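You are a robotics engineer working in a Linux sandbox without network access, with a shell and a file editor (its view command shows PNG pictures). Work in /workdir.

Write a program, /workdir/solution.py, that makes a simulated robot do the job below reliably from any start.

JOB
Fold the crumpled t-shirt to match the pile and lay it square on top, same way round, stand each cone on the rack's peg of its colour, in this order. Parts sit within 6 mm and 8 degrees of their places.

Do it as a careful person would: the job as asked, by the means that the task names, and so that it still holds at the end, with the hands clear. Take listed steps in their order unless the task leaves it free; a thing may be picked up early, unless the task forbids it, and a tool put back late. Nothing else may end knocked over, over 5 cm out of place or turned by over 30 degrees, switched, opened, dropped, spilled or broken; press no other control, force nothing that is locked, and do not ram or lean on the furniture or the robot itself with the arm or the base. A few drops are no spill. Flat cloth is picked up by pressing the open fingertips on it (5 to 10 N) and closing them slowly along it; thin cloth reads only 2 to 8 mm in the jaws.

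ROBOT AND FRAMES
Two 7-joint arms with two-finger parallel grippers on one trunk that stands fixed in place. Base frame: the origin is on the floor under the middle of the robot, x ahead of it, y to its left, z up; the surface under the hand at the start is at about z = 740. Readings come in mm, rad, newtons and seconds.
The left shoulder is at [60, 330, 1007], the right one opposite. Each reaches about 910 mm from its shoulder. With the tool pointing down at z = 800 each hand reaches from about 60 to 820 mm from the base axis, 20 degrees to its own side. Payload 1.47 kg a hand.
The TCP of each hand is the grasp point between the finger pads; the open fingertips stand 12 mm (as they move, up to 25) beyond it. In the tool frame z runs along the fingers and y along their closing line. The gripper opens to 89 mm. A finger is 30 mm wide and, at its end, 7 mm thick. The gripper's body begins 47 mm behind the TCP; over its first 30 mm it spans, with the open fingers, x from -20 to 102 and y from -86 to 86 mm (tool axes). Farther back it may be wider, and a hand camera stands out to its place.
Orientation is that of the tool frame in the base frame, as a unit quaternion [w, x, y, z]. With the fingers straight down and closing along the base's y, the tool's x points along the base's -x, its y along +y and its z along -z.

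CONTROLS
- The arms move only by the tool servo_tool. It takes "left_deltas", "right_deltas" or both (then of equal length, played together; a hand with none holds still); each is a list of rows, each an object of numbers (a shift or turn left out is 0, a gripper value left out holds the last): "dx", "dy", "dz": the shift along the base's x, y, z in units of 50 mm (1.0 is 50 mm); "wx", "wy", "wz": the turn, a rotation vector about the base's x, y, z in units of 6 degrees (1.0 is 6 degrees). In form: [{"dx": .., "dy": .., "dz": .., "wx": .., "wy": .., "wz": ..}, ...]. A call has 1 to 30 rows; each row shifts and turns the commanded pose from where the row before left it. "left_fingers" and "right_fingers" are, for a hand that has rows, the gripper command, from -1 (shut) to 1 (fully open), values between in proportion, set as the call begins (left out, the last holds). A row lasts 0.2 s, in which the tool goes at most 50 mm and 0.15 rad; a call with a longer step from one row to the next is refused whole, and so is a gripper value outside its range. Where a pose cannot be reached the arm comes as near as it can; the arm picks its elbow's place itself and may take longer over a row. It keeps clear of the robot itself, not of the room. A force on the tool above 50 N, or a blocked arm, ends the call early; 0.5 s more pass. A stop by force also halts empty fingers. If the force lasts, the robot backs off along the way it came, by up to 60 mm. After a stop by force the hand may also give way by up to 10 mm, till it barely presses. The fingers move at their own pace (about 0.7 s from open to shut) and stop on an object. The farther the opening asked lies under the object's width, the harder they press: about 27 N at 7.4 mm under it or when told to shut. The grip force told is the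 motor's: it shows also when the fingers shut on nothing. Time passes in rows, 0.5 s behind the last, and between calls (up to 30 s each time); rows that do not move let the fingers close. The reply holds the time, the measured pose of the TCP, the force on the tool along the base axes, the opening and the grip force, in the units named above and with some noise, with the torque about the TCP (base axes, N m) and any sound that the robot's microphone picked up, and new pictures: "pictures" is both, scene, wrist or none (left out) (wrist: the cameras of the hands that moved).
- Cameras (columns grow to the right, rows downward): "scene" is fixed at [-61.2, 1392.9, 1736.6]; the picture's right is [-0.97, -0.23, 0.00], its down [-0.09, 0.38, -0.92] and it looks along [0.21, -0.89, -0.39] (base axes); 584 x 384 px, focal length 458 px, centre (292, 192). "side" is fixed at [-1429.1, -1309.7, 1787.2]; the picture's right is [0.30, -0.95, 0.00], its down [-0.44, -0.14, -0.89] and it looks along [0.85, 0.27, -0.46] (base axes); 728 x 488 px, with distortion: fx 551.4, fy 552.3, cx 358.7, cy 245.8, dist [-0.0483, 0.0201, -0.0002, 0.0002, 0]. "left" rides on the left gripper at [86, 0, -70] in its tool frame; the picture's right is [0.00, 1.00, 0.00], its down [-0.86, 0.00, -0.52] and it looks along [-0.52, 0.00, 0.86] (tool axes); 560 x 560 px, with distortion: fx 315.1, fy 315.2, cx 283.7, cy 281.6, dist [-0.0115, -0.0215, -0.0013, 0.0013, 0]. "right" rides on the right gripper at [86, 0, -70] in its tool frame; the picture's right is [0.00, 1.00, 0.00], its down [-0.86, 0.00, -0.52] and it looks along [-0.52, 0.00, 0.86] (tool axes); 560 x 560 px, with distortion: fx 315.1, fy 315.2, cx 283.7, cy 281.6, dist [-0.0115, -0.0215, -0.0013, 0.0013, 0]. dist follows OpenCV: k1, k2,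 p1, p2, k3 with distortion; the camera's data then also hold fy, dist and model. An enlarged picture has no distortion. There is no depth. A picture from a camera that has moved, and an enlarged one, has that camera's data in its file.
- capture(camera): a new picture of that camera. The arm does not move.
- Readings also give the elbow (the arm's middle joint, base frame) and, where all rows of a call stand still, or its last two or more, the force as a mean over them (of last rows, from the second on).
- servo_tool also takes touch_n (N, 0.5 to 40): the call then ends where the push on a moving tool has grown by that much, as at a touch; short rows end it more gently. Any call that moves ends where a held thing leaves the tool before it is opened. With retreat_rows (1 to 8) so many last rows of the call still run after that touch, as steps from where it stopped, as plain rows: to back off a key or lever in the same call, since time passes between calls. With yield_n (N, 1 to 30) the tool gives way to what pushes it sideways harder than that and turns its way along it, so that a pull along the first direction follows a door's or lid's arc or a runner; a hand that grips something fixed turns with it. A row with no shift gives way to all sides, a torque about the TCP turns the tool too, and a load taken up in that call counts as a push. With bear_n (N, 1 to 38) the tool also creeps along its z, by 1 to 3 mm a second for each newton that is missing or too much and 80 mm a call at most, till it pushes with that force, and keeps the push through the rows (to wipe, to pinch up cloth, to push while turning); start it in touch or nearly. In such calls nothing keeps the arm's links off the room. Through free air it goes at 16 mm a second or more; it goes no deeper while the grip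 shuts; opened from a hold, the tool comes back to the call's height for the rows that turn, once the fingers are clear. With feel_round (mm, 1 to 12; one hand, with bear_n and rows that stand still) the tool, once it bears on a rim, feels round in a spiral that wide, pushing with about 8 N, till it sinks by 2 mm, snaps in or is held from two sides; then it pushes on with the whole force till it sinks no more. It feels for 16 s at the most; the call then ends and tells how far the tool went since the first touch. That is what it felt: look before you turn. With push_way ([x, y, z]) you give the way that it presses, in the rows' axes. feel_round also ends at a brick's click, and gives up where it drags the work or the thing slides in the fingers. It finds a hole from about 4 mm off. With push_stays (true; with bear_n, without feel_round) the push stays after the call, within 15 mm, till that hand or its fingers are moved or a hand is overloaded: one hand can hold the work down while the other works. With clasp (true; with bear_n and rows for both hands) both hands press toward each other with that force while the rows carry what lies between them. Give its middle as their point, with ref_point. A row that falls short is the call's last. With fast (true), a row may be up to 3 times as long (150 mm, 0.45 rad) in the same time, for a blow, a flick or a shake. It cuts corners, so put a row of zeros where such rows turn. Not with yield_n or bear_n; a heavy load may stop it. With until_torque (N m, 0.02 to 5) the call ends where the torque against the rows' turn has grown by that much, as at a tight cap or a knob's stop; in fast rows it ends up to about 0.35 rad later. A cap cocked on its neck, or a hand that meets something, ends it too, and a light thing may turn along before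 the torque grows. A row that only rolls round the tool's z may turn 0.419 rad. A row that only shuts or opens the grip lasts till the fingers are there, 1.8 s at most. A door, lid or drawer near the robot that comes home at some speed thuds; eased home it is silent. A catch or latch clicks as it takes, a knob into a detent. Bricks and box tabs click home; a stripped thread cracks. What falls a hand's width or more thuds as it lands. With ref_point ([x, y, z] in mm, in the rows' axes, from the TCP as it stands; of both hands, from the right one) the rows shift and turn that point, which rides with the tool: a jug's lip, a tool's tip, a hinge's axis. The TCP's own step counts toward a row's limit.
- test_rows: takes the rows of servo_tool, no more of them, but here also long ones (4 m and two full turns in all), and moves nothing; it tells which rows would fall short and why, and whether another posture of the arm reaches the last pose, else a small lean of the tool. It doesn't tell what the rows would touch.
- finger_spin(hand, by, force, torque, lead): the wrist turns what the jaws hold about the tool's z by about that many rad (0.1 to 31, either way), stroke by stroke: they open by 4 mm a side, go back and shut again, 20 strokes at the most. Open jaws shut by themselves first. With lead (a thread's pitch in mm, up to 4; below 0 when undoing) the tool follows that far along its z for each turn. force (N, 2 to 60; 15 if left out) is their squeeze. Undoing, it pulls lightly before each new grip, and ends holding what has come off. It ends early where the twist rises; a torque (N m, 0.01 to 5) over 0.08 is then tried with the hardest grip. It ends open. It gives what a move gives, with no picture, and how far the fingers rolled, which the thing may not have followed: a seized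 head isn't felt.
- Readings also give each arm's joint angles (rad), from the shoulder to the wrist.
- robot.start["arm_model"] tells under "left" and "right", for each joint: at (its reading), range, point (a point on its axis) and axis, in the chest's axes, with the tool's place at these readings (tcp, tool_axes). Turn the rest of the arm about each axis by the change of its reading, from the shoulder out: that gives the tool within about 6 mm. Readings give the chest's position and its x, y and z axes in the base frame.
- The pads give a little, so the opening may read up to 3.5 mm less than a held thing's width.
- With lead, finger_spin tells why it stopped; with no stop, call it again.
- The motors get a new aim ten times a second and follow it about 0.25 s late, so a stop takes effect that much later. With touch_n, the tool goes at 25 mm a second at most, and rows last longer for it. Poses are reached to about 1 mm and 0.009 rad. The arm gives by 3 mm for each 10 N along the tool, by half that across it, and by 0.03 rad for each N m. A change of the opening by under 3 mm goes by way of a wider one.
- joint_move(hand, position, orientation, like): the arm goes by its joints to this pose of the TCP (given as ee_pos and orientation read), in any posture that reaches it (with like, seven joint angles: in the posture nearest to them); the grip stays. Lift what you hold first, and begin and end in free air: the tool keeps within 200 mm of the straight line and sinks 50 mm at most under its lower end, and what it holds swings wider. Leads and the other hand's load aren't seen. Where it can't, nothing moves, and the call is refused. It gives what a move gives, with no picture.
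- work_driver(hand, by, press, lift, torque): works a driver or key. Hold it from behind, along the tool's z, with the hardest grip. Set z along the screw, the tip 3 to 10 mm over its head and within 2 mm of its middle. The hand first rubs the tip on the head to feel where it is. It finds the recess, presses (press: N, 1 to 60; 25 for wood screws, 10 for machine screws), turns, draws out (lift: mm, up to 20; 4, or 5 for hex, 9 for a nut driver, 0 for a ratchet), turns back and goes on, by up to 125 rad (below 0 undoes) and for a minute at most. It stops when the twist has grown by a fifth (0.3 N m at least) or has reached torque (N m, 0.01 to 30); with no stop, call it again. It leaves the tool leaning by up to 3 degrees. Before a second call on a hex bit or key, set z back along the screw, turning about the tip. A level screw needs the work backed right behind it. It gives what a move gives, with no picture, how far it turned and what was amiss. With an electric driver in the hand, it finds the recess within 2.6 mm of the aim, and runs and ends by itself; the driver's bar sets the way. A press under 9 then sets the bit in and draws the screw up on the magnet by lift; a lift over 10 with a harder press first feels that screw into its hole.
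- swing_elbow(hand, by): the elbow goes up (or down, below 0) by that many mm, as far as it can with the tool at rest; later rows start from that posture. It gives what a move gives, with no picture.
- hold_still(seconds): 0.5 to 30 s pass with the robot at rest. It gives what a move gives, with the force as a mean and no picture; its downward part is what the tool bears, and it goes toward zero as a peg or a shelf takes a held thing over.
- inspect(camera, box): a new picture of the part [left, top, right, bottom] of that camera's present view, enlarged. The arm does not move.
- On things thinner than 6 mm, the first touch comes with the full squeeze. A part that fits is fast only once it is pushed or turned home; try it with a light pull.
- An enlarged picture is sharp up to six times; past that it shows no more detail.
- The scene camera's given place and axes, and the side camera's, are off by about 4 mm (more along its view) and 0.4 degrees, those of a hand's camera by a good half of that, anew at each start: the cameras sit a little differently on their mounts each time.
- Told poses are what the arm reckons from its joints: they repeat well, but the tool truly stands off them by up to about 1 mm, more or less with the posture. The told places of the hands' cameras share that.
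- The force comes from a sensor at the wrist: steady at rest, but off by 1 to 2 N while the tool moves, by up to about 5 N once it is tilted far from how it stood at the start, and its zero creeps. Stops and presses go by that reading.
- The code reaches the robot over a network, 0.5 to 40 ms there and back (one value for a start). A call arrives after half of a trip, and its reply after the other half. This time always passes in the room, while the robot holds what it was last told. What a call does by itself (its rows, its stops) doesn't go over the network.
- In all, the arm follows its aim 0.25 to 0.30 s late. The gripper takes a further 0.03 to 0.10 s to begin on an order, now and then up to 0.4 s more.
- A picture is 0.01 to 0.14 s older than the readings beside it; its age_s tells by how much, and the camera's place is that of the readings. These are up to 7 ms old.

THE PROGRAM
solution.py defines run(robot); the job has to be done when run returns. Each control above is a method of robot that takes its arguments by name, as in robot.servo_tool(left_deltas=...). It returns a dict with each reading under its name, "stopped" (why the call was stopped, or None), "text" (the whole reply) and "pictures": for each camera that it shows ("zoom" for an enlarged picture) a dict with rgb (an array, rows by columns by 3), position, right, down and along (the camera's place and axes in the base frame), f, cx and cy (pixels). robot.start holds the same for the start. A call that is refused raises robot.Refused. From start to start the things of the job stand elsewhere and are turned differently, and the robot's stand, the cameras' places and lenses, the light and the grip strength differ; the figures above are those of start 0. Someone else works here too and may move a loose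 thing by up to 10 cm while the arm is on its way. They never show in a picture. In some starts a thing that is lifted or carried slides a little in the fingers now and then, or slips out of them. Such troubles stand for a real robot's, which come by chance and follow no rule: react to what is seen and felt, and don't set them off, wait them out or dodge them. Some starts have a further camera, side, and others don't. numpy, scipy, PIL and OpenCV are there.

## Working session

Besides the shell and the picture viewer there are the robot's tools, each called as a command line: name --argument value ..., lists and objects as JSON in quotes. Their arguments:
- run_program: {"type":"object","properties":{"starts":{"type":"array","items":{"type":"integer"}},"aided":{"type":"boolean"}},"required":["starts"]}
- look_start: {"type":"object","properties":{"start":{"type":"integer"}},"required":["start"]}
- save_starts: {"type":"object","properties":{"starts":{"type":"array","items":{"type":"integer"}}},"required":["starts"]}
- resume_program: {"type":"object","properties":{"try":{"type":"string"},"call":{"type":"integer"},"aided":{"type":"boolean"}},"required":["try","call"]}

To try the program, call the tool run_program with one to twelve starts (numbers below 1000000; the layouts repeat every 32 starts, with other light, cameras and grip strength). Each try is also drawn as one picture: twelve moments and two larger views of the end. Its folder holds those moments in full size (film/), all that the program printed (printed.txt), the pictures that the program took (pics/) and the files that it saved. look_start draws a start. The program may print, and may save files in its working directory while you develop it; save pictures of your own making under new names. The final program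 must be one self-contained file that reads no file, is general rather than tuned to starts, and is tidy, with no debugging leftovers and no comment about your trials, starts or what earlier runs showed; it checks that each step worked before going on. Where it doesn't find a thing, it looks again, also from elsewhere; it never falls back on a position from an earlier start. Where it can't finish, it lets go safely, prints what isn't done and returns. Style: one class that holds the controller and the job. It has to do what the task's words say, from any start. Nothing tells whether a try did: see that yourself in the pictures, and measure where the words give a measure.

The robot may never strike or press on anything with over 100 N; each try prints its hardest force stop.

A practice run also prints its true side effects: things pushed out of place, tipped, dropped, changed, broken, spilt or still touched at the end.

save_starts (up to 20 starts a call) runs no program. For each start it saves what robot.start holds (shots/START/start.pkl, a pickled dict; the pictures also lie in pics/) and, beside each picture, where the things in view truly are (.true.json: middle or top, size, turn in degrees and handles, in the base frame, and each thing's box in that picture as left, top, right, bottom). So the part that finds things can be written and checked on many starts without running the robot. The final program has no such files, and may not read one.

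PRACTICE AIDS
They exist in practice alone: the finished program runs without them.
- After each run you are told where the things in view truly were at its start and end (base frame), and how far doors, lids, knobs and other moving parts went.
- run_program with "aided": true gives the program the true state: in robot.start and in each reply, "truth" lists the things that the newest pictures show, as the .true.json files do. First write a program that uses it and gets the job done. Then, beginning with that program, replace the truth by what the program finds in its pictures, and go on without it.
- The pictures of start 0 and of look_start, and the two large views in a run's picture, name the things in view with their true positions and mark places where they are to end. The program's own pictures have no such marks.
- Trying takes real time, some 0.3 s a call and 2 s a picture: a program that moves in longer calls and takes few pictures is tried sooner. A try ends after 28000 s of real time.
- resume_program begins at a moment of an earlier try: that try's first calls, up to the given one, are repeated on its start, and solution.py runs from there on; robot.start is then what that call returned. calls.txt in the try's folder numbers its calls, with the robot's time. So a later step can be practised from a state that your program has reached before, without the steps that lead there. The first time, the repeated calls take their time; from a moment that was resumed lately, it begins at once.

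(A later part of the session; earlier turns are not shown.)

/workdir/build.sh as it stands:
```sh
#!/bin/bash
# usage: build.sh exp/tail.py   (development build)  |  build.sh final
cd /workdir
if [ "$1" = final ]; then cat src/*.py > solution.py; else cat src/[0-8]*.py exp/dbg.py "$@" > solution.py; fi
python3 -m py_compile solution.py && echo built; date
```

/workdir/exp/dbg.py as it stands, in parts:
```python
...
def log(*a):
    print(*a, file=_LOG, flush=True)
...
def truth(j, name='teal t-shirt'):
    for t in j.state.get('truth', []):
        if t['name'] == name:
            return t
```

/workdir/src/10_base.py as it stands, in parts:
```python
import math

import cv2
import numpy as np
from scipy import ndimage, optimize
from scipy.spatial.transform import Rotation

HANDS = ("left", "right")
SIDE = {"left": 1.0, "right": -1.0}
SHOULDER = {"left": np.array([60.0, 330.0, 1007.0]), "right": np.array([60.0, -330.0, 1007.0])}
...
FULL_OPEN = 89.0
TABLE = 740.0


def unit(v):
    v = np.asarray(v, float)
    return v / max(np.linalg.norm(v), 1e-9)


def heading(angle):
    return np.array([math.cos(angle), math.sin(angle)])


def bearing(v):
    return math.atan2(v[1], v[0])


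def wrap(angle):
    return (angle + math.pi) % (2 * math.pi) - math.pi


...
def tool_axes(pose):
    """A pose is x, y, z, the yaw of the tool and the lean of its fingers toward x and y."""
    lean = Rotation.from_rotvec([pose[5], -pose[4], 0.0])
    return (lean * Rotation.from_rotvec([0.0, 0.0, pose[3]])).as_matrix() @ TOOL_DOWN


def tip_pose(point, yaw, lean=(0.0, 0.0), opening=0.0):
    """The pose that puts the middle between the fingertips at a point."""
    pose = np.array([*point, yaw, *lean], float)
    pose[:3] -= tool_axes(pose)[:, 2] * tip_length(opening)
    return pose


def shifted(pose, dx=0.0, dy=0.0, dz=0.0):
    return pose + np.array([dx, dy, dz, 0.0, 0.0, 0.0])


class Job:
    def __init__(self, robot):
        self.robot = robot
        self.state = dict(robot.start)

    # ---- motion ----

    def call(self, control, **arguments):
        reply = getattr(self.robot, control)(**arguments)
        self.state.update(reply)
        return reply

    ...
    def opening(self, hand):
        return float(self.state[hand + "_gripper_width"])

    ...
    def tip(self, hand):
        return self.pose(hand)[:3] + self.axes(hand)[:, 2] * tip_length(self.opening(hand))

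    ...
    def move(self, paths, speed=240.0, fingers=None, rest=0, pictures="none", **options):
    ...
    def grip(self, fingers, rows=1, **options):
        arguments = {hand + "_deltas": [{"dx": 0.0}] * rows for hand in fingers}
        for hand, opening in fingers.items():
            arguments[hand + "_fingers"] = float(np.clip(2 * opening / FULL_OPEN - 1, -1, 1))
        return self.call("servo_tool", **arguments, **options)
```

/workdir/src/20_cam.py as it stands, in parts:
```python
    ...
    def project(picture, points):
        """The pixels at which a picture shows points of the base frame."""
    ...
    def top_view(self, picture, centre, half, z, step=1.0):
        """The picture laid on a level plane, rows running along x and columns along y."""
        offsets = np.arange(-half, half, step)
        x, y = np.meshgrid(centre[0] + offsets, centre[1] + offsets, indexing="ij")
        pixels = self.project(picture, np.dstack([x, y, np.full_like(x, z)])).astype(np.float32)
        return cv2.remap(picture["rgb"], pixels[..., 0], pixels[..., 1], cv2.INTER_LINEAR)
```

```bash
cd /workdir; python3 - <<'E'
import re
p='src/10_base.py'; s=open(p).read()
s=s.replace("from scipy import ndimage, optimize\n","from scipy import ndimage, optimize, spatial\n")
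s=s.replace('''def shifted(pose''','''def reaches(hand, pose):
    """Whether the wrist of this pose lies within the arm's length of the shoulder."""
    along = tool_axes(pose)[:, 2]
    wrist = pose[:3] - along * 247.0 - SHOULDER[hand]
    ahead = wrist @ along
    return math.hypot(ahead, np.linalg.norm(wrist - ahead * along) - 76.0) < 634.0


def free_yaw(hand, point):
    """The yaw from which the wrist can turn equally far either way."""
    return bearing(np.subtract(point[:2], SHOULDER[hand][:2])) + SIDE[hand] * math.pi


def reach_pose(hand, point, yaw, lean=(0.0, 0.0), opening=0.0):
    """The pose with the fingertips at a point, leaning outward as far as the reach asks."""
    outward = unit(np.subtract(point[:2], SHOULDER[hand][:2]))
    for extra in np.arange(0.0, 1.3, 0.03):
        pose = tip_pose(point, yaw, lean + outward * extra, opening)
        if reaches(hand, pose):
            break
    return pose


def resting(pose, opening):
    """The pose raised so that the lowest corner of the fingertips takes the place of their middle."""
    axes = tool_axes(pose)
    return shifted(pose, dz=abs(axes[2, 0]) * 12.0 + abs(axes[2, 1]) * (opening / 2 + 5.0))


def across(v):
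    return np.array([-v[1], v[0]])


def shifted(pose''')
s=s.replace('''class Job:
''','''class Trouble(Exception):
    """A step did not work."""


class Job:
''')
s=s.replace('''TABLE = 740.0
''','''TABLE = 740.0
OTHER = {"left": "right", "right": "left"}
PARKED = {hand: np.array([300.0, side * 620.0, 1100.0, side * (math.pi + 0.6), 0.0, 0.0]) for hand, side in SIDE.items()}

PILE_TOP = TABLE + 68.0
PILE_SIZE = np.array([229.0, 189.0])
HALF_SHIRT = np.array([[6, 0], [0, 54], [9.5, 62], [44, 143], [125, 245], [200, 188], [180, 154], [429, 153]])
SHIRT = np.vstack([HALF_SHIRT, HALF_SHIRT[::-1] * [1, -1]])
SHIRT_LENGTH, SHIRT_WIDTH = 429.0, 306.0
PINCH = 24.0
''')
s+='''
    def lift_clear(self, *hands, height=TABLE + 170.0):
        """Raises low hands straight up, above everything that stands on the table."""
        low = {hand: self.pose(hand) for hand in hands if self.pose(hand)[2] < height - 15}
        if low:
            self.move({hand: reach_pose(hand, [*self.tip(hand)[:2], height - 20], pose[3], pose[4:], self.opening(hand))
                       for hand, pose in low.items()})

    def travel(self, poses, **options):
        """Takes hands through the air to these poses; a hand that has none gets out of the way."""
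        self.lift_clear(*HANDS)
        idle = {hand: PARKED[hand] for hand in HANDS
                if hand not in poses and np.linalg.norm(self.pose(hand)[:3] - PARKED[hand][:3]) > 30}
        for hand in idle:
            if SIDE[hand] * (self.pose(hand)[1] - poses[OTHER[hand]][1]) < 150:
                self.move({hand: idle[hand]})
        return self.move({**idle, **poses}, **options)
'''
open(p,'w').write(s)
E
cat >> src/20_cam.py <<'E'

    def look_at(self, spot, height=1190.0, hand=None):
        """A picture from above a spot, by the hand that gets there best."""
        hand = hand or ("left" if spot[1] > 0 else "right")
        yaw = SIDE[hand] * math.pi
        pose = np.array([min(spot[0] - 64.0, self.edge + 420.0), spot[1], height, yaw, 0.27, 0.0])
        while not reaches(hand, pose):
            pose[:2] += unit(SHOULDER[hand][:2] - pose[:2]) * 10
        self.travel({hand: pose})
        return self.call("capture", camera=hand)["pictures"][hand]
E
cat > src/30_cloth_vision.py <<'E'

    # ---- seeing cloth ----

    @staticmethod
    def teal(rgb):
        red, green, blue = cv2.split(cv2.GaussianBlur(rgb.astype(np.float32), (0, 0), 0.9))
        cool = (green + blue) / 2
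        return ((cool - red) / (cool + red + 10) > 0.17) & (abs(green - blue) < 0.3 * cool + 3) & (cool > 22)

    @staticmethod
    def yellow(rgb):
        red, green, blue = cv2.split(cv2.GaussianBlur(rgb.astype(np.float32), (0, 0), 0.9))
        return (blue < 0.45 * green) & (green > 0.6 * red) & (green < 1.05 * red) & (red > 60)

    @staticmethod
    def blobs(mask, least):
        """The connected parts of a mask with their holes filled, the largest first."""
        count, labels, stats, _ = cv2.connectedComponentsWithStats(mask.astype(np.uint8), connectivity=4)
        order = 1 + np.argsort(-stats[1:, cv2.CC_STAT_AREA])
        return [ndimage.binary_fill_holes(labels == k) for k in order if stats[k, cv2.CC_STAT_AREA] >= least]

    @staticmethod
    def corners(outline, reach=11, least=0.6):
        """The indices at which an outline, one point a millimetre and anticlockwise, turns sharply outward."""
        before = outline - np.roll(outline, reach, 0)
        after = np.roll(outline, -reach, 0) - outline
        turn = np.arctan2(before[:, 0] * after[:, 1] - before[:, 1] * after[:, 0], (before * after).sum(1))
        turn = ndimage.gaussian_filter1d(turn, 1.0, mode="wrap")
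        return np.flatnonzero((turn > least) & (turn == ndimage.maximum_filter1d(turn, 2 * reach + 1, mode="wrap")))

    @staticmethod
    def outline(mask, origin):
        """The outline of a top view's mask in the base frame, one point a millimetre and anticlockwise."""
        contours = cv2.findContours(mask.astype(np.uint8), cv2.RETR_EXTERNAL, cv2.CHAIN_APPROX_NONE)[0]
        points = max(contours, key=cv2.contourArea)[:, 0, ::-1].astype(np.float32)
        if cv2.contourArea(points, True) < 0:
            points = points[::-1]
        points = ndimage.gaussian_filter1d(points.astype(float), 1.0, axis=0, mode="wrap")
        return resampled(points, 1.0) + origin

    def straight_sides(self, outline, shortest, longest, bow=0.07):
        """The pairs of corners, in anticlockwise order, that a straight stretch of such a length joins."""
        found = []
        for a, b in itertools.permutations(self.corners(outline), 2):
            length = np.linalg.norm(outline[b] - outline[a])
            stretch = np.roll(outline, -a, 0)[:(b - a) % len(outline)] - outline[a]
            if shortest < length < longest and len(stretch) < 1.15 * length:
                if abs(stretch @ across(unit(outline[b] - outline[a]))).max() < bow * length:
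                    found.append((outline[a], outline[b]))
        return found

    def pile_in(self, picture, near):
        """The middle of the pile's top shirt and the way its collar points, or None."""
        top = self.top_view(picture, near, 420, PILE_TOP)
        printed = self.yellow(top)
        for blob in self.blobs(self.teal(top) | printed, 20000):
            if (blob & printed).sum() > 900:
                points = self.outline(blob, near - 420)
                centre, size, angle = cv2.minAreaRect(points.astype(np.float32))
                way = heading(math.radians(angle + (90 if size[0] < size[1] else 0)))
                motif = np.argwhere(blob & printed).mean(0) + near - 420
                if abs(sorted(size) - PILE_SIZE[::-1]).max() < 60:
                    return np.array(centre), way * np.sign((centre - motif) @ way)
        return None

    def front_edge(self, picture, y):
        """The x of the table's front edge beside the line through this y."""
        middle = np.array([picture["position"][0] - 150.0, y])
        grey = self.top_view(picture, middle, 250, TABLE).astype(float).sum(2)
        rows = np.median(grey[:, 210:290], axis=1)
        rise = np.log(rows[10:] + 30) - np.log(rows[:-10] + 30)
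        rise[rows[:-10] < 1] = 0
        return middle[0] - 245 + np.flatnonzero(rise > 0.8 * rise.max()).max() - 2

    def pile_box(self, margin):
        centre, way = self.pile
        half = PILE_SIZE / 2 + margin
        return np.array([[*(centre + a * half[0] * way + b * half[1] * across(way)), z]
                         for a in (-1, 1) for b in (-1, 1) for z in (TABLE + 8, PILE_TOP)])

    def shirt_in(self, picture, z=TABLE + 3):
        """The outline of the loose shirt on the table, or None."""
        rgb = picture["rgb"].copy()
        hull = cv2.convexHull(self.project(picture, self.pile_box(10.0)).astype(np.int32))
        cv2.fillConvexPoly(rgb, hull, (0, 0, 0))
        middle = np.array([self.edge + 380.0, picture["position"][1]])
        top = self.top_view({**picture, "rgb": rgb}, middle, 480, z)
        found = self.blobs(self.teal(top), 9000)
        return self.outline(found[0], middle - 480) if found else None

    def find_shirt(self, near):
        """The outline of the loose shirt, seen from about above it; it is looked for elsewhere if need be."""
        spots = [np.array(near, float)] + [np.array([self.edge + 380.0, self.pile[0][1] - dy]) for dy in (300, 0, 600)]
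        for spot in spots:
            outline = self.shirt_in(self.look_at(spot))
            if outline is not None:
                middle = (outline.min(0) + outline.max(0)) / 2
                if np.linalg.norm(middle - spot) > 130:
                    better = self.shirt_in(self.look_at(middle))
                    return outline if better is None else better
                return outline
        raise Trouble("the shirt is nowhere to be seen")

    @staticmethod
    def fit_shirt(outline, origin, angle):
        """Lays the flat shirt's pattern on an outline: the middle of its collar and the way to its hem."""
        pattern = resampled(SHIRT, 6.0)
        pattern = pattern[abs(pattern[:, 1]) < 158]
        tree = spatial.cKDTree(outline)

        def gaps(guess):
            way = heading(guess[2] / 200)
            return tree.query(guess[:2] + pattern @ np.array([way, across(way)]))[0]

        guess = np.array([*origin, angle * 200])
        for scale in (20.0, 4.0):
            guess = optimize.minimize(lambda g: np.log1p((gaps(g) / scale) ** 2).sum(), guess, method="Nelder-Mead",
                                      options={"initial_simplex": guess + np.vstack([np.zeros(3), np.eye(3) * scale]),
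                                               "xatol": 0.3, "fatol": 0.3}).x
        return guess[:2], heading(guess[2] / 200)
E
python3 - <<'E'
p='/workdir/src/10_base.py'; s=open(p).read()
s=s.replace("import math\n","import itertools\nimport math\n",1)
s=s.replace('''def shifted(pose''','''def resampled(points, step):
    """Points at even steps along a closed polygon."""
    points = np.vstack([points, points[:1]])
    run = np.r_[0, np.cumsum(np.linalg.norm(np.diff(points, axis=0), axis=1))]
    marks = np.arange(0, run[-1], step)
    return np.stack([np.interp(marks, run, points[:, k]) for k in (0, 1)], 1)


def shifted(pose''')
open(p,'w').write(s)
E
cat > dev/off.py <<'E'
import sys,glob,pickle,os,numpy as np,cv2,math
src=''.join(open(f).read() for f in sorted(glob.glob('/workdir/src/[0-8]*.py')))
exec(compile(src,'src','exec'))
class R: start={}
def job(): return Job(R)
def datas(prefix='009'):
    for r in sorted(glob.glob(f'/workdir/runs/{prefix}_start*/data.pkl')): yield r.split('/')[-2], pickle.load(open(r,'rb'))
def sheet(ims,c,size=None):
    if size: ims=[cv2.resize(i,(size,size),interpolation=cv2.INTER_AREA) for i in ims]
    ims=ims+[np.zeros_like(ims[0])]*(-len(ims)%c)
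    cv2.imwrite('/workdir/dev/v.jpg',np.vstack([np.hstack(ims[i:i+c]) for i in range(0,len(ims),c)])[...,::-1],[1,88])
E
python3 - <<'E'
import sys; sys.path.insert(0,'/workdir/dev')
from off import *
for n,D in datas():
    j=job(); T=D['pile'][1]+D['right'][1]+D['left'][1]
    tp=max([t for t in T if 'folded' in t['name']],key=lambda t:t['centre'][2]); tb=[t for t in T if t['name']=='thread board'][0]
    a=j.pile_in(D['left'][0],np.array([480.,330]))
    b=j.pile_in(D['pile'][0],np.array(tp['centre'][:2]))
    j.pile=b; j.edge=j.front_edge(D['pile'][0],b[0][1]-190)
    o=j.shirt_in(D['left'][0]); o2=j.shirt_in(D['heap'][0])
    cuffs=[(np.round(p).tolist(),round(math.degrees(bearing(q-p))),round(np.linalg.norm(q-p))) for p,q in j.straight_sides(o2,75,112)]
    ts=[t for t in D['heap'][1] if t['name']=='teal t-shirt'][0]
    print(n[9:],a and np.round(a[0]-tp['centre'][:2]),np.round(b[0]-tp['centre'][:2],1),round(math.degrees(bearing(b[1]))-90-tp['turn_deg'] if 'turn_deg' in tp else math.degrees(bearing(b[1])),1),'edge',round(j.edge),tb['centre'][0]-150,cuffs,ts['own_corners'][2][:2])
print(tp)
E
```

```text
1 [16. -1.] [1.  3.3] 6.8 edge 202 167.0 [] [715.0, 399.0]
13 None [-1.   0.4] 8.8 edge 193 232.0 [([712.0, 239.0], 180, 104)] [753.0, 60.0]
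17 [ 6. -2.] [-2.1 -0.6] 0.2 edge 299 283.0 [] [803.0, 301.0]
18 [10. -1.] [-0.9  2.2] -11.3 edge 302 267.0 [] [765.0, 374.0]
20 [6. 4.] [-2.7  0.7] 10.7 edge 300 267.0 [([877.0, 209.0], 65, 81), ([802.0, 392.0], -170, 108)] [871.0, 225.0]
21 None [-0.1 -2.1] 14.5 edge 252 217.0 [] [723.0, 417.0]
24 [8. 3.] [1.4 0.4] 1.2 edge 352 317.0 [] [836.0, 199.0]
26 [ 6. -2.] [-1.7  0.4] 7.4 edge 300 267.0 [] [771.0, 311.0]
27 [ 4. -3.] [-5.7  1.5] 0.0 edge 244 217.0 [([739.0, 674.0], -170, 107)] [812.0, 504.0]
29 [7. 5.] [0.1 1.2] 10.5 edge 353 328.0 [] [844.0, 161.0]
31 [ 7. -4.] [-2.9  1. ] -5.1 edge 248 217.0 [([730.0, 608.0], 164, 85)] [742.0, 421.0]
{'name': 'folded teal t-shirt', 'centre': [403.0, 436.0, 798.0], 'size': [189.0, 229.0, 21.0], 'yaw': -96.0, 'tilt': 0, 'foot_top_z': [787.0, 808.0]}
```

```bash
cd /workdir; python3 - <<'E'
import sys; sys.path.insert(0,'/workdir/dev')
from off import *
ims=[]
for n,D in list(datas())[:9:2]:
    j=job(); T=D['pile'][1]+D['right'][1]+D['left'][1]
    tp=max([t for t in T if 'folded' in t['name']],key=lambda t:t['centre'][2])
    j.pile=j.pile_in(D['pile'][0],np.array(tp['centre'][:2])); j.edge=j.front_edge(D['pile'][0],j.pile[0][1]-190)
    o=j.shirt_in(D['heap'][0]); c=o.mean(0).round()
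    top=j.top_view(D['heap'][0],c,180,743).copy()
    for p in o[::4]: cv2.circle(top,tuple((p-c+180)[::-1].astype(int).tolist()),0,(255,255,0))
    for k in j.corners(o): cv2.circle(top,tuple((o[k]-c+180)[::-1].astype(int).tolist()),3,(255,0,0))
    ims.append(top[::-1,::-1])
    c=np.array([j.edge+60,j.pile[0][1]-100]); top=j.top_view(D['pile'][0],c,180,740).copy(); cv2.line(top,(0,120),(40,120),(255,0,0)); ims.append(top[::-1,::-1])
sheet(ims[::2]+ims[1::2],5)
E
```

```text
(no output)
```

View /workdir/dev/v.jpg

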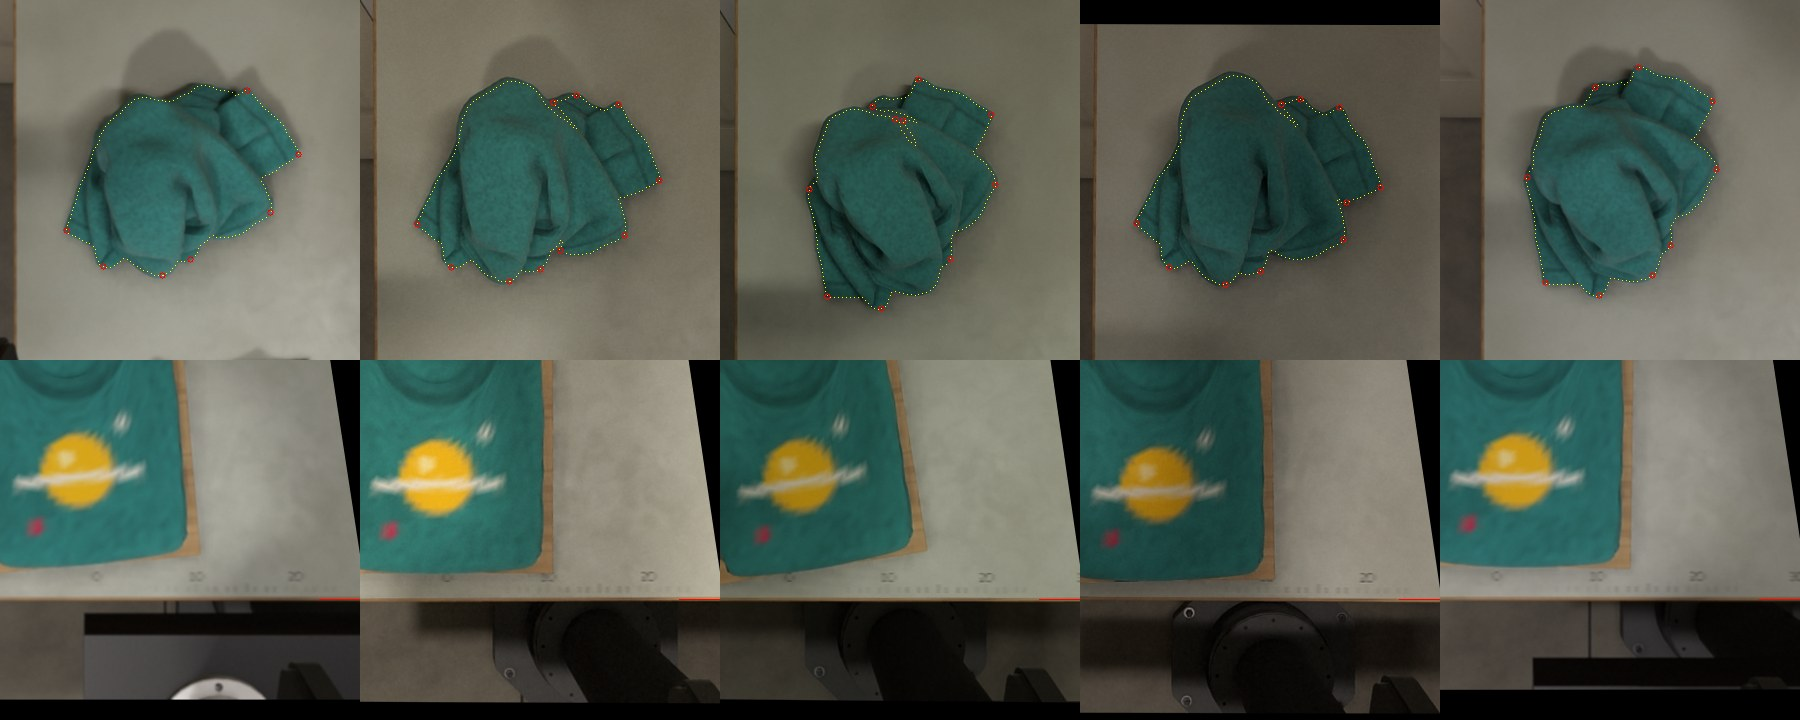

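```bash
cd /workdir; python3 - <<'E'
p='/workdir/src/30_cloth_vision.py'; s=open(p).read()
s=s.replace('''        rise = np.log(rows[10:] + 30) - np.log(rows[:-10] + 30)
        rise[rows[:-10] < 1] = 0
        return middle[0] - 245 + np.flatnonzero(rise > 0.8 * rise.max()).max() - 2
''','''        rise = np.log(rows[6:330] + 30) - np.log(rows[:324] + 30)
        return middle[0] - 249 + np.flatnonzero(rise >= min(0.22, rise.max())).max()
''')
open(p,'w').write(s)
E
cat > src/40_cloth.py <<'E'

    # ---- handling cloth ----

    def pinch_pose(self, hand, point, closing, opening, camera=None, lean=0.0):
        """A pose that sets both fingertips down at a point: the tool leans only about its closing line."""
        camera = free_yaw(hand, point) if camera is None else camera
        choices = []
        for turn in np.arange(-1.5, 1.51, 0.1):
            yaw = camera + wrap(2 * (closing + turn + math.pi / 2 - camera)) / 2
            if abs(yaw - free_yaw(hand, point)) > 2.8:
                continue
            for tilt in np.arange(-0.9, 0.55, 0.05):
                toward = -heading(yaw) * tilt * -1.0
                contact = point[:2] + unit(toward) * 10 * min(1.0, abs(tilt) / 0.2)
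                pose = resting(tip_pose([*contact, point[2]], yaw, toward, opening), opening)
                if reaches(hand, shifted(pose, dz=20)):
                    choices.append((abs(turn) + 1.3 * abs(tilt - lean), pose))
        if not choices:
            raise Trouble("the cloth is out of reach")
        return min(choices, key=lambda choice: choice[0])[1]

    def pinch(self, poses, opening=PINCH):
        """Presses open fingertips on cloth and shuts them; tells which hands hold some."""
        fingers = dict.fromkeys(poses, opening)
        above = {hand: reach_pose(hand, [*(pose[:3] + tool_axes(pose)[:, 2] * 24)[:2], TABLE + 150], pose[3], pose[4:], opening)
                 for hand, pose in poses.items()}
        self.move({hand: [above[hand], shifted(pose, dz=30), pose] for hand, pose in poses.items()}, fingers=fingers)
        self.grip(fingers, rows=2, bear_n=7)
        self.grip(dict.fromkeys(poses, 0.0))
        return [hand for hand in poses if self.holds_cloth(hand)]

    def holds_cloth(self, hand):
        return self.opening(hand) > 0.7

    def take(self, poses, opening=PINCH):
        """Pinches cloth with each of these hands, trying again with wider fingers where one missed."""
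        missed = dict(poses)
        for wider in (0.0, 10.0, 22.0):
            held = self.pinch(missed, opening + wider)
            missed = {hand: pose for hand, pose in missed.items() if hand not in held}
            if not missed:
                return
        self.let_go(poses)
        raise Trouble("the cloth was not caught")

    def carry(self, paths, speed=240.0, **options):
        """Moves held cloth and checks that it is still held."""
        reply = self.move(paths, speed, **options)
        if reply["stopped"] or not all(self.holds_cloth(hand) for hand in paths):
            self.lay_anyhow(paths)
            raise Trouble("the cloth got away")

    def lay_anyhow(self, hands):
        holding = [hand for hand in hands if self.holds_cloth(hand)]
        if holding:
            self.move({hand: reach_pose(hand, [self.edge + 300, self.lane + SIDE[hand] * 100 * (len(holding) - 1), TABLE + 90],
                                        self.pose(hand)[3]) for hand in holding})
        self.let_go(hands)

    def let_go(self, hands, way=(0.0, 0.0), opening=16.0):
        """Opens the fingers a little, strokes the cloth's edge along a way and rises."""
        self.grip(dict.fromkeys(hands, opening))
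        paths = {}
        for hand in hands:
            tip, pose = self.tip(hand), self.pose(hand)
            paths[hand] = [reach_pose(hand, tip + step, pose[3], pose[4:], opening)
                           for step in ([*way, 0.0], [*np.multiply(way, 1.3), 30.0], [*np.multiply(way, 1.3), 170.0])]
        self.move(paths, 160.0)

    # ---- spreading the shirt ----

    def drag_out(self, outline):
        """Draws the heap by a sleeve into the lane, which unravels it."""
        middle, way = outline.mean(0), heading(-0.7)
        cuffs = [(a, b) for a, b in self.straight_sides(outline, 70, 112, 0.13) if across(unit(a - b)) @ way > 0.55]
        if cuffs:
            a, b = max(cuffs, key=lambda cuff: (cuff[0] + cuff[1]) @ way)
            inward = across(unit(b - a))
            point = a + unit(b - a) * 15 + inward * 11
        else:
            point = outline[np.argmax(outline @ heading(-1.1))]
            inward = unit(middle - point)
            point = point + inward * 14
        pose = self.pinch_pose("left", np.r_[point, TABLE + 3], bearing(inward), PINCH)
        self.travel({"left": reach_pose("left", [*point, TABLE + 230], pose[3])})
        self.take({"left": pose})
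        via = np.array([max(self.pile[0][0] + 250, point[0] - 100), self.pile[0][1] - 270])
        goal = np.array([self.edge + 120, self.lane - 110])
        yaw = pose[3] + wrap(bearing(via - goal) - bearing(inward))
        self.carry({"left": [shifted(self.pose("left"), dz=15),
                             reach_pose("left", [*via, TABLE + 30], (pose[3] + yaw) / 2),
                             reach_pose("left", [*(goal + unit(via - goal) * 30), TABLE + 30], yaw),
                             resting(reach_pose("left", [*goal, TABLE + 5], yaw), 0.0)]})
        self.let_go(["left"], unit(goal - via) * 20)
        return goal

    def both(self, x, y, z, span, yaw, inward):
        return {hand: resting(reach_pose(hand, [x, y + side * span / 2, z], side * yaw, (0.0, -side * inward)), 0.0)
                for hand, side in SIDE.items()}

    def carry_both(self, stations, speed=240.0, **options):
        self.carry({hand: [station[hand] for station in stations] for hand in HANDS}, speed, **options)

    def stretch(self, station, span, step, widest):
        """Draws the hands apart till the cloth between them is taut."""
        while span < widest and self.state["right_ft_force"][1] - self.state["left_ft_force"][1] < self.slack + 2.5:
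            span += step
            self.carry_both([station(span)], rest=2)
        return span

    def corner_pinch(self, hand, outline, corner, inward=None):
        if inward is None:
            inward = unit(outline[np.linalg.norm(outline - corner, axis=1) < 35].mean(0) - corner)
        return self.pinch_pose(hand, np.r_[corner + inward * 17, TABLE + 3], bearing(inward), PINCH)

    def approach(self, poses):
        self.travel({hand: reach_pose(hand, [*pose[:2], TABLE + 230], pose[3], pose[4:]) for hand, pose in poses.items()})

    def lay_by_sleeves(self, outline, near):
        """Lifts the shirt by both sleeves and lays it out away from the robot, which frees its hem."""
        corners = outline[self.corners(outline)]
        first = min(corners, key=lambda corner: np.linalg.norm(corner - near))
        second = max(corners, key=lambda corner: np.linalg.norm(corner - first) + 0.15 * corner[0])
        poses = {"right": self.corner_pinch("right", outline, first), "left": self.corner_pinch("left", outline, second)}
        self.approach(poses)
        self.take(poses)
        start, y = max(self.edge + 20, 235.0), self.wide_lane

        def hanging(span):
            return self.both(start, y, TABLE + 365, span, math.pi, 0.3)

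        rise = {hand: reach_pose(hand, self.tip(hand) + [0, 0, 150], self.pose(hand)[3]) for hand in HANDS}
        self.carry_both([rise, self.both(start + 130, y, TABLE + 365, 390, math.pi, 0.3), hanging(405)], rest=2)
        self.slack = self.state["right_ft_force"][1] - self.state["left_ft_force"][1]
        span = self.stretch(hanging, 410, 15, 480)
        self.carry_both([self.both(start + 60, y, TABLE + 290, span, math.pi, 0.3),
                         self.both(start + 370, y, TABLE + 45, span, math.pi, 0.3),
                         self.both(start + 400, y, TABLE + 8, span - 10, math.pi, 0.3)])
        self.let_go(HANDS)

    def lay_by_hem(self, left, right):
        """Lifts the shirt by its hem corners and lays it out flat with the collar next to the robot."""
        along = unit(left - right)
        inward = -across(along)
        poses = {hand: self.pinch_pose(hand, np.r_[corner - SIDE[hand] * along * 16 + inward * self.hem_depth, TABLE + 3],
                                       bearing(inward) - SIDE[hand] * self.hem_turn, PINCH, SIDE[hand] * 1.3 * math.pi)
                 for hand, corner in zip(HANDS, (left, right))}
        self.approach(poses)
        self.take(poses)
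        span = np.linalg.norm(left - right) - 32
        start, yaw = max(self.edge - 50, 200.0), 1.5 * math.pi - self.hem_turn
        end = max(self.edge + 435, start + 470)

        def hanging(span):
            return self.both(start, self.lane, TABLE + 455, span, yaw, 0.1)

        self.carry_both([self.both(start + 170, self.lane, TABLE + 170, span - 8, yaw, 0.1),
                         self.both(start + 170, self.lane, TABLE + 455, span - 12, yaw, 0.1), hanging(span - 12)], rest=2)
        self.slack = self.state["right_ft_force"][1] - self.state["left_ft_force"][1]
        span = self.stretch(hanging, span - 6, 8, 290)
        self.carry_both([self.both(start + 110, self.lane, TABLE + 385, span, yaw, 0.1),
                         self.both(end - 45, self.far_lane, TABLE + 50, span, yaw, 0.1),
                         self.both(end - 15, self.far_lane, TABLE + 12, span, yaw, 0.1),
                         self.both(end, self.far_lane, TABLE + 5, span, yaw, 0.1)])
        self.let_go(HANDS, (22.0, 0.0))
        return np.array([end + 10 - SHIRT_LENGTH, self.lane])

    # ---- folding ----

    def fold_over(self, moves, height, layers):
        """Turns held edges over in an arc, each hand by its own shift, and lays them on so many layers."""
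        paths = {}
        for hand, (shift, lean) in moves.items():
            tip, pose = self.tip(hand), self.pose(hand)
            paths[hand] = []
            for angle in np.linspace(0, math.pi, 6)[1:]:
                point = tip[:2] + shift * (1 - math.cos(angle)) / 2
                z = TABLE + 3 + 2.0 * layers * angle / math.pi + height * math.sin(angle)
                paths[hand].append(resting(reach_pose(hand, [*point, z], pose[3], lean(angle / math.pi)), 0.0))
        self.carry(paths, 180.0)
        self.let_go(moves, unit(shift) * 18)

    def fold_side(self, hand, collar, way, point, layers):
        """Folds the cloth at a point of the shirt's side inward over the fold line."""
        outward = across(way) * np.sign((point - collar) @ across(way))
        radius = (point - collar) @ outward - self.half_fold
        if radius < 8:
            return
        pose = self.pinch_pose(hand, np.r_[point, TABLE + 3], bearing(outward), PINCH)
        self.approach({hand: pose})
        self.take({hand: pose})
        self.fold_over({hand: (-outward * 2 * radius, lambda share: outward * self.fold_lean * share)}, 0.65 * radius + 8, layers)

    def fold_sides(self, outline, collar, way):
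        flat = (outline - collar) @ np.array([way, across(way)]).T
        for hand, side in SIDE.items():
            sleeve = flat[(flat[:, 0] > 60) & (flat[:, 0] < 215)]
            u, v = sleeve[np.argmax(side * sleeve[:, 1])]
            self.fold_side(hand, collar, way, collar + way * (u + 8) + across(way) * (v - side * 17), 4 if hand == "left" else 6)
        for hand, side in SIDE.items():
            hem = flat[abs(flat[:, 0] - flat[:, 0].max() + 30) < 5]
            v = side * (side * hem[:, 1]).max()
            self.fold_side(hand, collar, way, collar + way * (flat[:, 0].max() - 24) + across(way) * (v - side * 12), 3)

    def fold_hem(self, outline, collar, way):
        flat = (outline - collar) @ np.array([way, across(way)]).T
        poses, moves = {}, {}
        for hand, side in SIDE.items():
            end = flat[abs(flat[:, 1] - side * 62) < 14][:, 0].max()
            point = collar + way * (end - self.strip_depth) + across(way) * side * 62
            poses[hand] = self.pinch_pose(hand, np.r_[point, TABLE + 6], bearing(way), 30.0, side * 1.5 * math.pi, -0.25)
            lean = -across(way) * side * 0.25
            moves[hand] = (-way * 2 * (end - self.strip_depth - self.fold_length), lambda share, lean=lean: lean + way * 0.3 * share)
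        self.approach(poses)
        self.take(poses, 30.0)
        self.fold_over(moves, 125.0, 9)
E
cat > exp/common.py <<'E'
import pickle
def save(j, name, pic=None, centre=None, marks=(), half=300, z=743):
    pic = pic or j.lastpic
    centre = np.round(centre if centre is not None else [j.edge + 270, j.lane])
    top = j.top_view(pic, centre, half, z).copy()
    for p in marks:
        cv2.circle(top, tuple((p - centre + half)[::-1].astype(int).tolist()), 1, (255, 0, 0))
    cv2.imwrite(name + '.png', top[::-1, ::-1, ::-1])
    t = truth(j)
    log('==', name, t and {k: t[k] for k in ('centre', 'lies_open', 'top_z')})
_look = Job.look_at
def _look_dbg(self, *a, **k):
    self.lastpic = _look(self, *a, **k)
    return self.lastpic
Job.look_at = _look_dbg
def survey(j):
    T = list(j.state['truth'])
    j.edge = 200.0
    r = j.travel({'left': np.array([520, 350, 1190, math.pi, 0.27, 0]), 'right': np.array([520, -450, 1190, -math.pi, 0.27, 0])}, pictures='wrist')
    T += j.state['truth']
    first = r['pictures']['left']
    top = j.top_view(first, np.array([480., 350]), 420, PILE_TOP)
    spots = sorted([np.argwhere(b).mean(0) + [60, -70] for b in j.blobs(j.teal(top), 8000)], key=lambda p: p[0])
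    pic = j.look_at(spots[0], hand='left')
    j.pile = j.pile_in(pic, spots[0])
    j.edge = j.front_edge(pic, j.pile[0][1] - 200)
    j.lane = j.pile_box(0)[:, 1].min() - 250
    rack = [t for t in T if 'rack' in t['name']][0]
    a = math.radians(rack['yaw']); ry = rack['centre'][1] + max(abs(math.sin(a)) * 62 + abs(math.cos(a)) * 102, abs(math.sin(a)) * 102 + abs(math.cos(a)) * 62)
    j.wide_lane = float(np.clip(ry + 270, j.lane + 30, j.lane + 85))
    j.far_lane = max(j.lane, ry + 200)
    log('pile', j.pile, 'edge', j.edge, 'lane', j.lane, j.wide_lane, j.far_lane)
    return first
E
cat > exp/e6.py <<'E'
def run(robot):
    j = Job(robot)
    first = survey(j)
    var = int(np.argmin([np.linalg.norm(j.pile[0] - p) for p in ([481, 430], [457, 350], [369, 164], [350, 471], [420, 408], [417, 324])]))
    j.hem_depth = [11, 7, 11, 14, 7, 11][var]
    j.hem_turn = [0, 0, 0.7, 0.7, 0.7, 0][var]
    j.half_fold = 90
    j.fold_lean = [0, 0.4, 0, 0.4, 0.4, 0][var]
    j.strip_depth = [10, 10, 18, 18, 12, 14][var]
    j.fold_length = 226
    log('variant', var)
    try:
        o = j.shirt_in(first)
        o = j.find_shirt(o.mean(0)); save(j, 'a_heap', centre=o.mean(0))
        goal = j.drag_out(o)
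        o = j.find_shirt(goal + [220, 170]); save(j, 'b_drag', centre=(o.min(0) + o.max(0)) / 2, marks=o[j.corners(o)])
        j.lay_by_sleeves(o, goal)
        o = j.find_shirt([j.edge + 290, j.wide_lane]); save(j, 'c_lay1', marks=o[j.corners(o)])
        hems = j.straight_sides(o, 270, 325); log(hems)
        left, right = min(hems, key=lambda h: h[0][0] + h[1][0])
        collar = j.lay_by_hem(left, right)
        o = j.find_shirt([j.edge + 290, j.lane])
        collar, way = j.fit_shirt(o, collar, 0.0)
        save(j, 'd_lay2', marks=collar + resampled(SHIRT, 8) @ np.array([way, across(way)]))
        log('frame', collar, way)
        j.fold_sides(o, collar, way)
        o = j.find_shirt([j.edge + 290, j.lane]); save(j, 'e_sides')
        j.fold_hem(o, collar, way)
        o = j.find_shirt([j.edge + 200, j.lane]); save(j, 'f_pack')
    except Trouble as e:
        log('TROUBLE', e); print(e)
E
python3 - <<'E'
import sys; sys.path.insert(0,'/workdir/dev')
from off import *
for n,D in datas():
    j=job(); T=D['pile'][1]+D['right'][1]+D['left'][1]
    tp=max([t for t in T if 'folded' in t['name']],key=lambda t:t['centre'][2]); tb=[t for t in T if t['name']=='thread board'][0]
    j.pile=j.pile_in(D['pile'][0],np.array(tp['centre'][:2])); j.edge=j.front_edge(D['pile'][0],j.pile[0][1]-200)
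    o2=j.shirt_in(D['heap'][0]); way=heading(-0.7)
    cuffs=[(a,b) for a,b in j.straight_sides(o2,70,112,0.13) if across(unit(a-b))@way>0.55]
    a,b=max(cuffs,key=lambda c:(c[0]+c[1])@way) if cuffs else (np.zeros(2),np.ones(2))
    ts=[t for t in D['heap'][1] if t['name']=='teal t-shirt'][0]
    inward=across(unit(b-a)); P=j.pinch_pose('left',np.r_[a+inward*11,743],bearing(inward),24)
    print(n[9:],'edge',round(j.edge),len(cuffs),np.round(a-ts['own_corners'][2][:2]),np.round(P[:3]),np.round(np.degrees(P[3:])),round(math.degrees(bearing(inward))))
print([t for t in T if 'rack' in t['name']][0])
E
```

```text
1 edge 205 1 [ -2. -13.] [707. 395. 768.] [218.  -0.  -0.] 128
13 edge 252 1 [  4. -16.] [748.  50. 771.] [221.  15.  13.] 148
17 edge 301 1 [ -3. -19.] [798. 294. 769.] [209.   8.   4.] 119
18 edge 304 1 [ -4. -14.] [756. 370. 768.] [208.  -0.  -0.] 118
20 edge 302 1 [  6. -16.] [863. 212. 770.] [205.  31.  14.] 155
21 edge 254 2 [ -1. -19.] [715. 406. 768.] [222.  -0.  -0.] 132
24 edge 353 1 [ -1. -19.] [829. 189. 771.] [207.  23.  12.] 117
26 edge 302 1 [ -6. -16.] [760. 305. 768.] [208.  -0.  -0.] 118
27 edge 246 1 [  4. -16.] [805. 492. 771.] [246.  11.  23.] 156
29 edge 355 1 [  2. -16.] [835. 150. 770.] [211.  30.  17.] 138
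31 edge 250 0 [-742. -421.] [ -8.   8. 768.] [45.  0.  0.] 135
{'name': 'peg rack', 'centre': [601.0, -380.0, 768.0], 'size': [205.0, 125.0, 56.0], 'yaw': -150.0, 'tilt': 0, 'foot_top_z': [740.0, 796.0]}
```

```bash
cd /workdir; sed -i 's/toward = -heading(yaw) \* tilt \* -1.0/toward = heading(yaw) * tilt/; s/30.0, side \* 1.5 \* math.pi, -0.25)/30.0, side * 1.5 * math.pi, 0.25)/; s/1.5 \* math.pi - self.hem_turn/1.5 * math.pi/' src/40_cloth.py; ./build.sh exp/common.py exp/e6.py
```

```text
built
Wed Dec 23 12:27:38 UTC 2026
```

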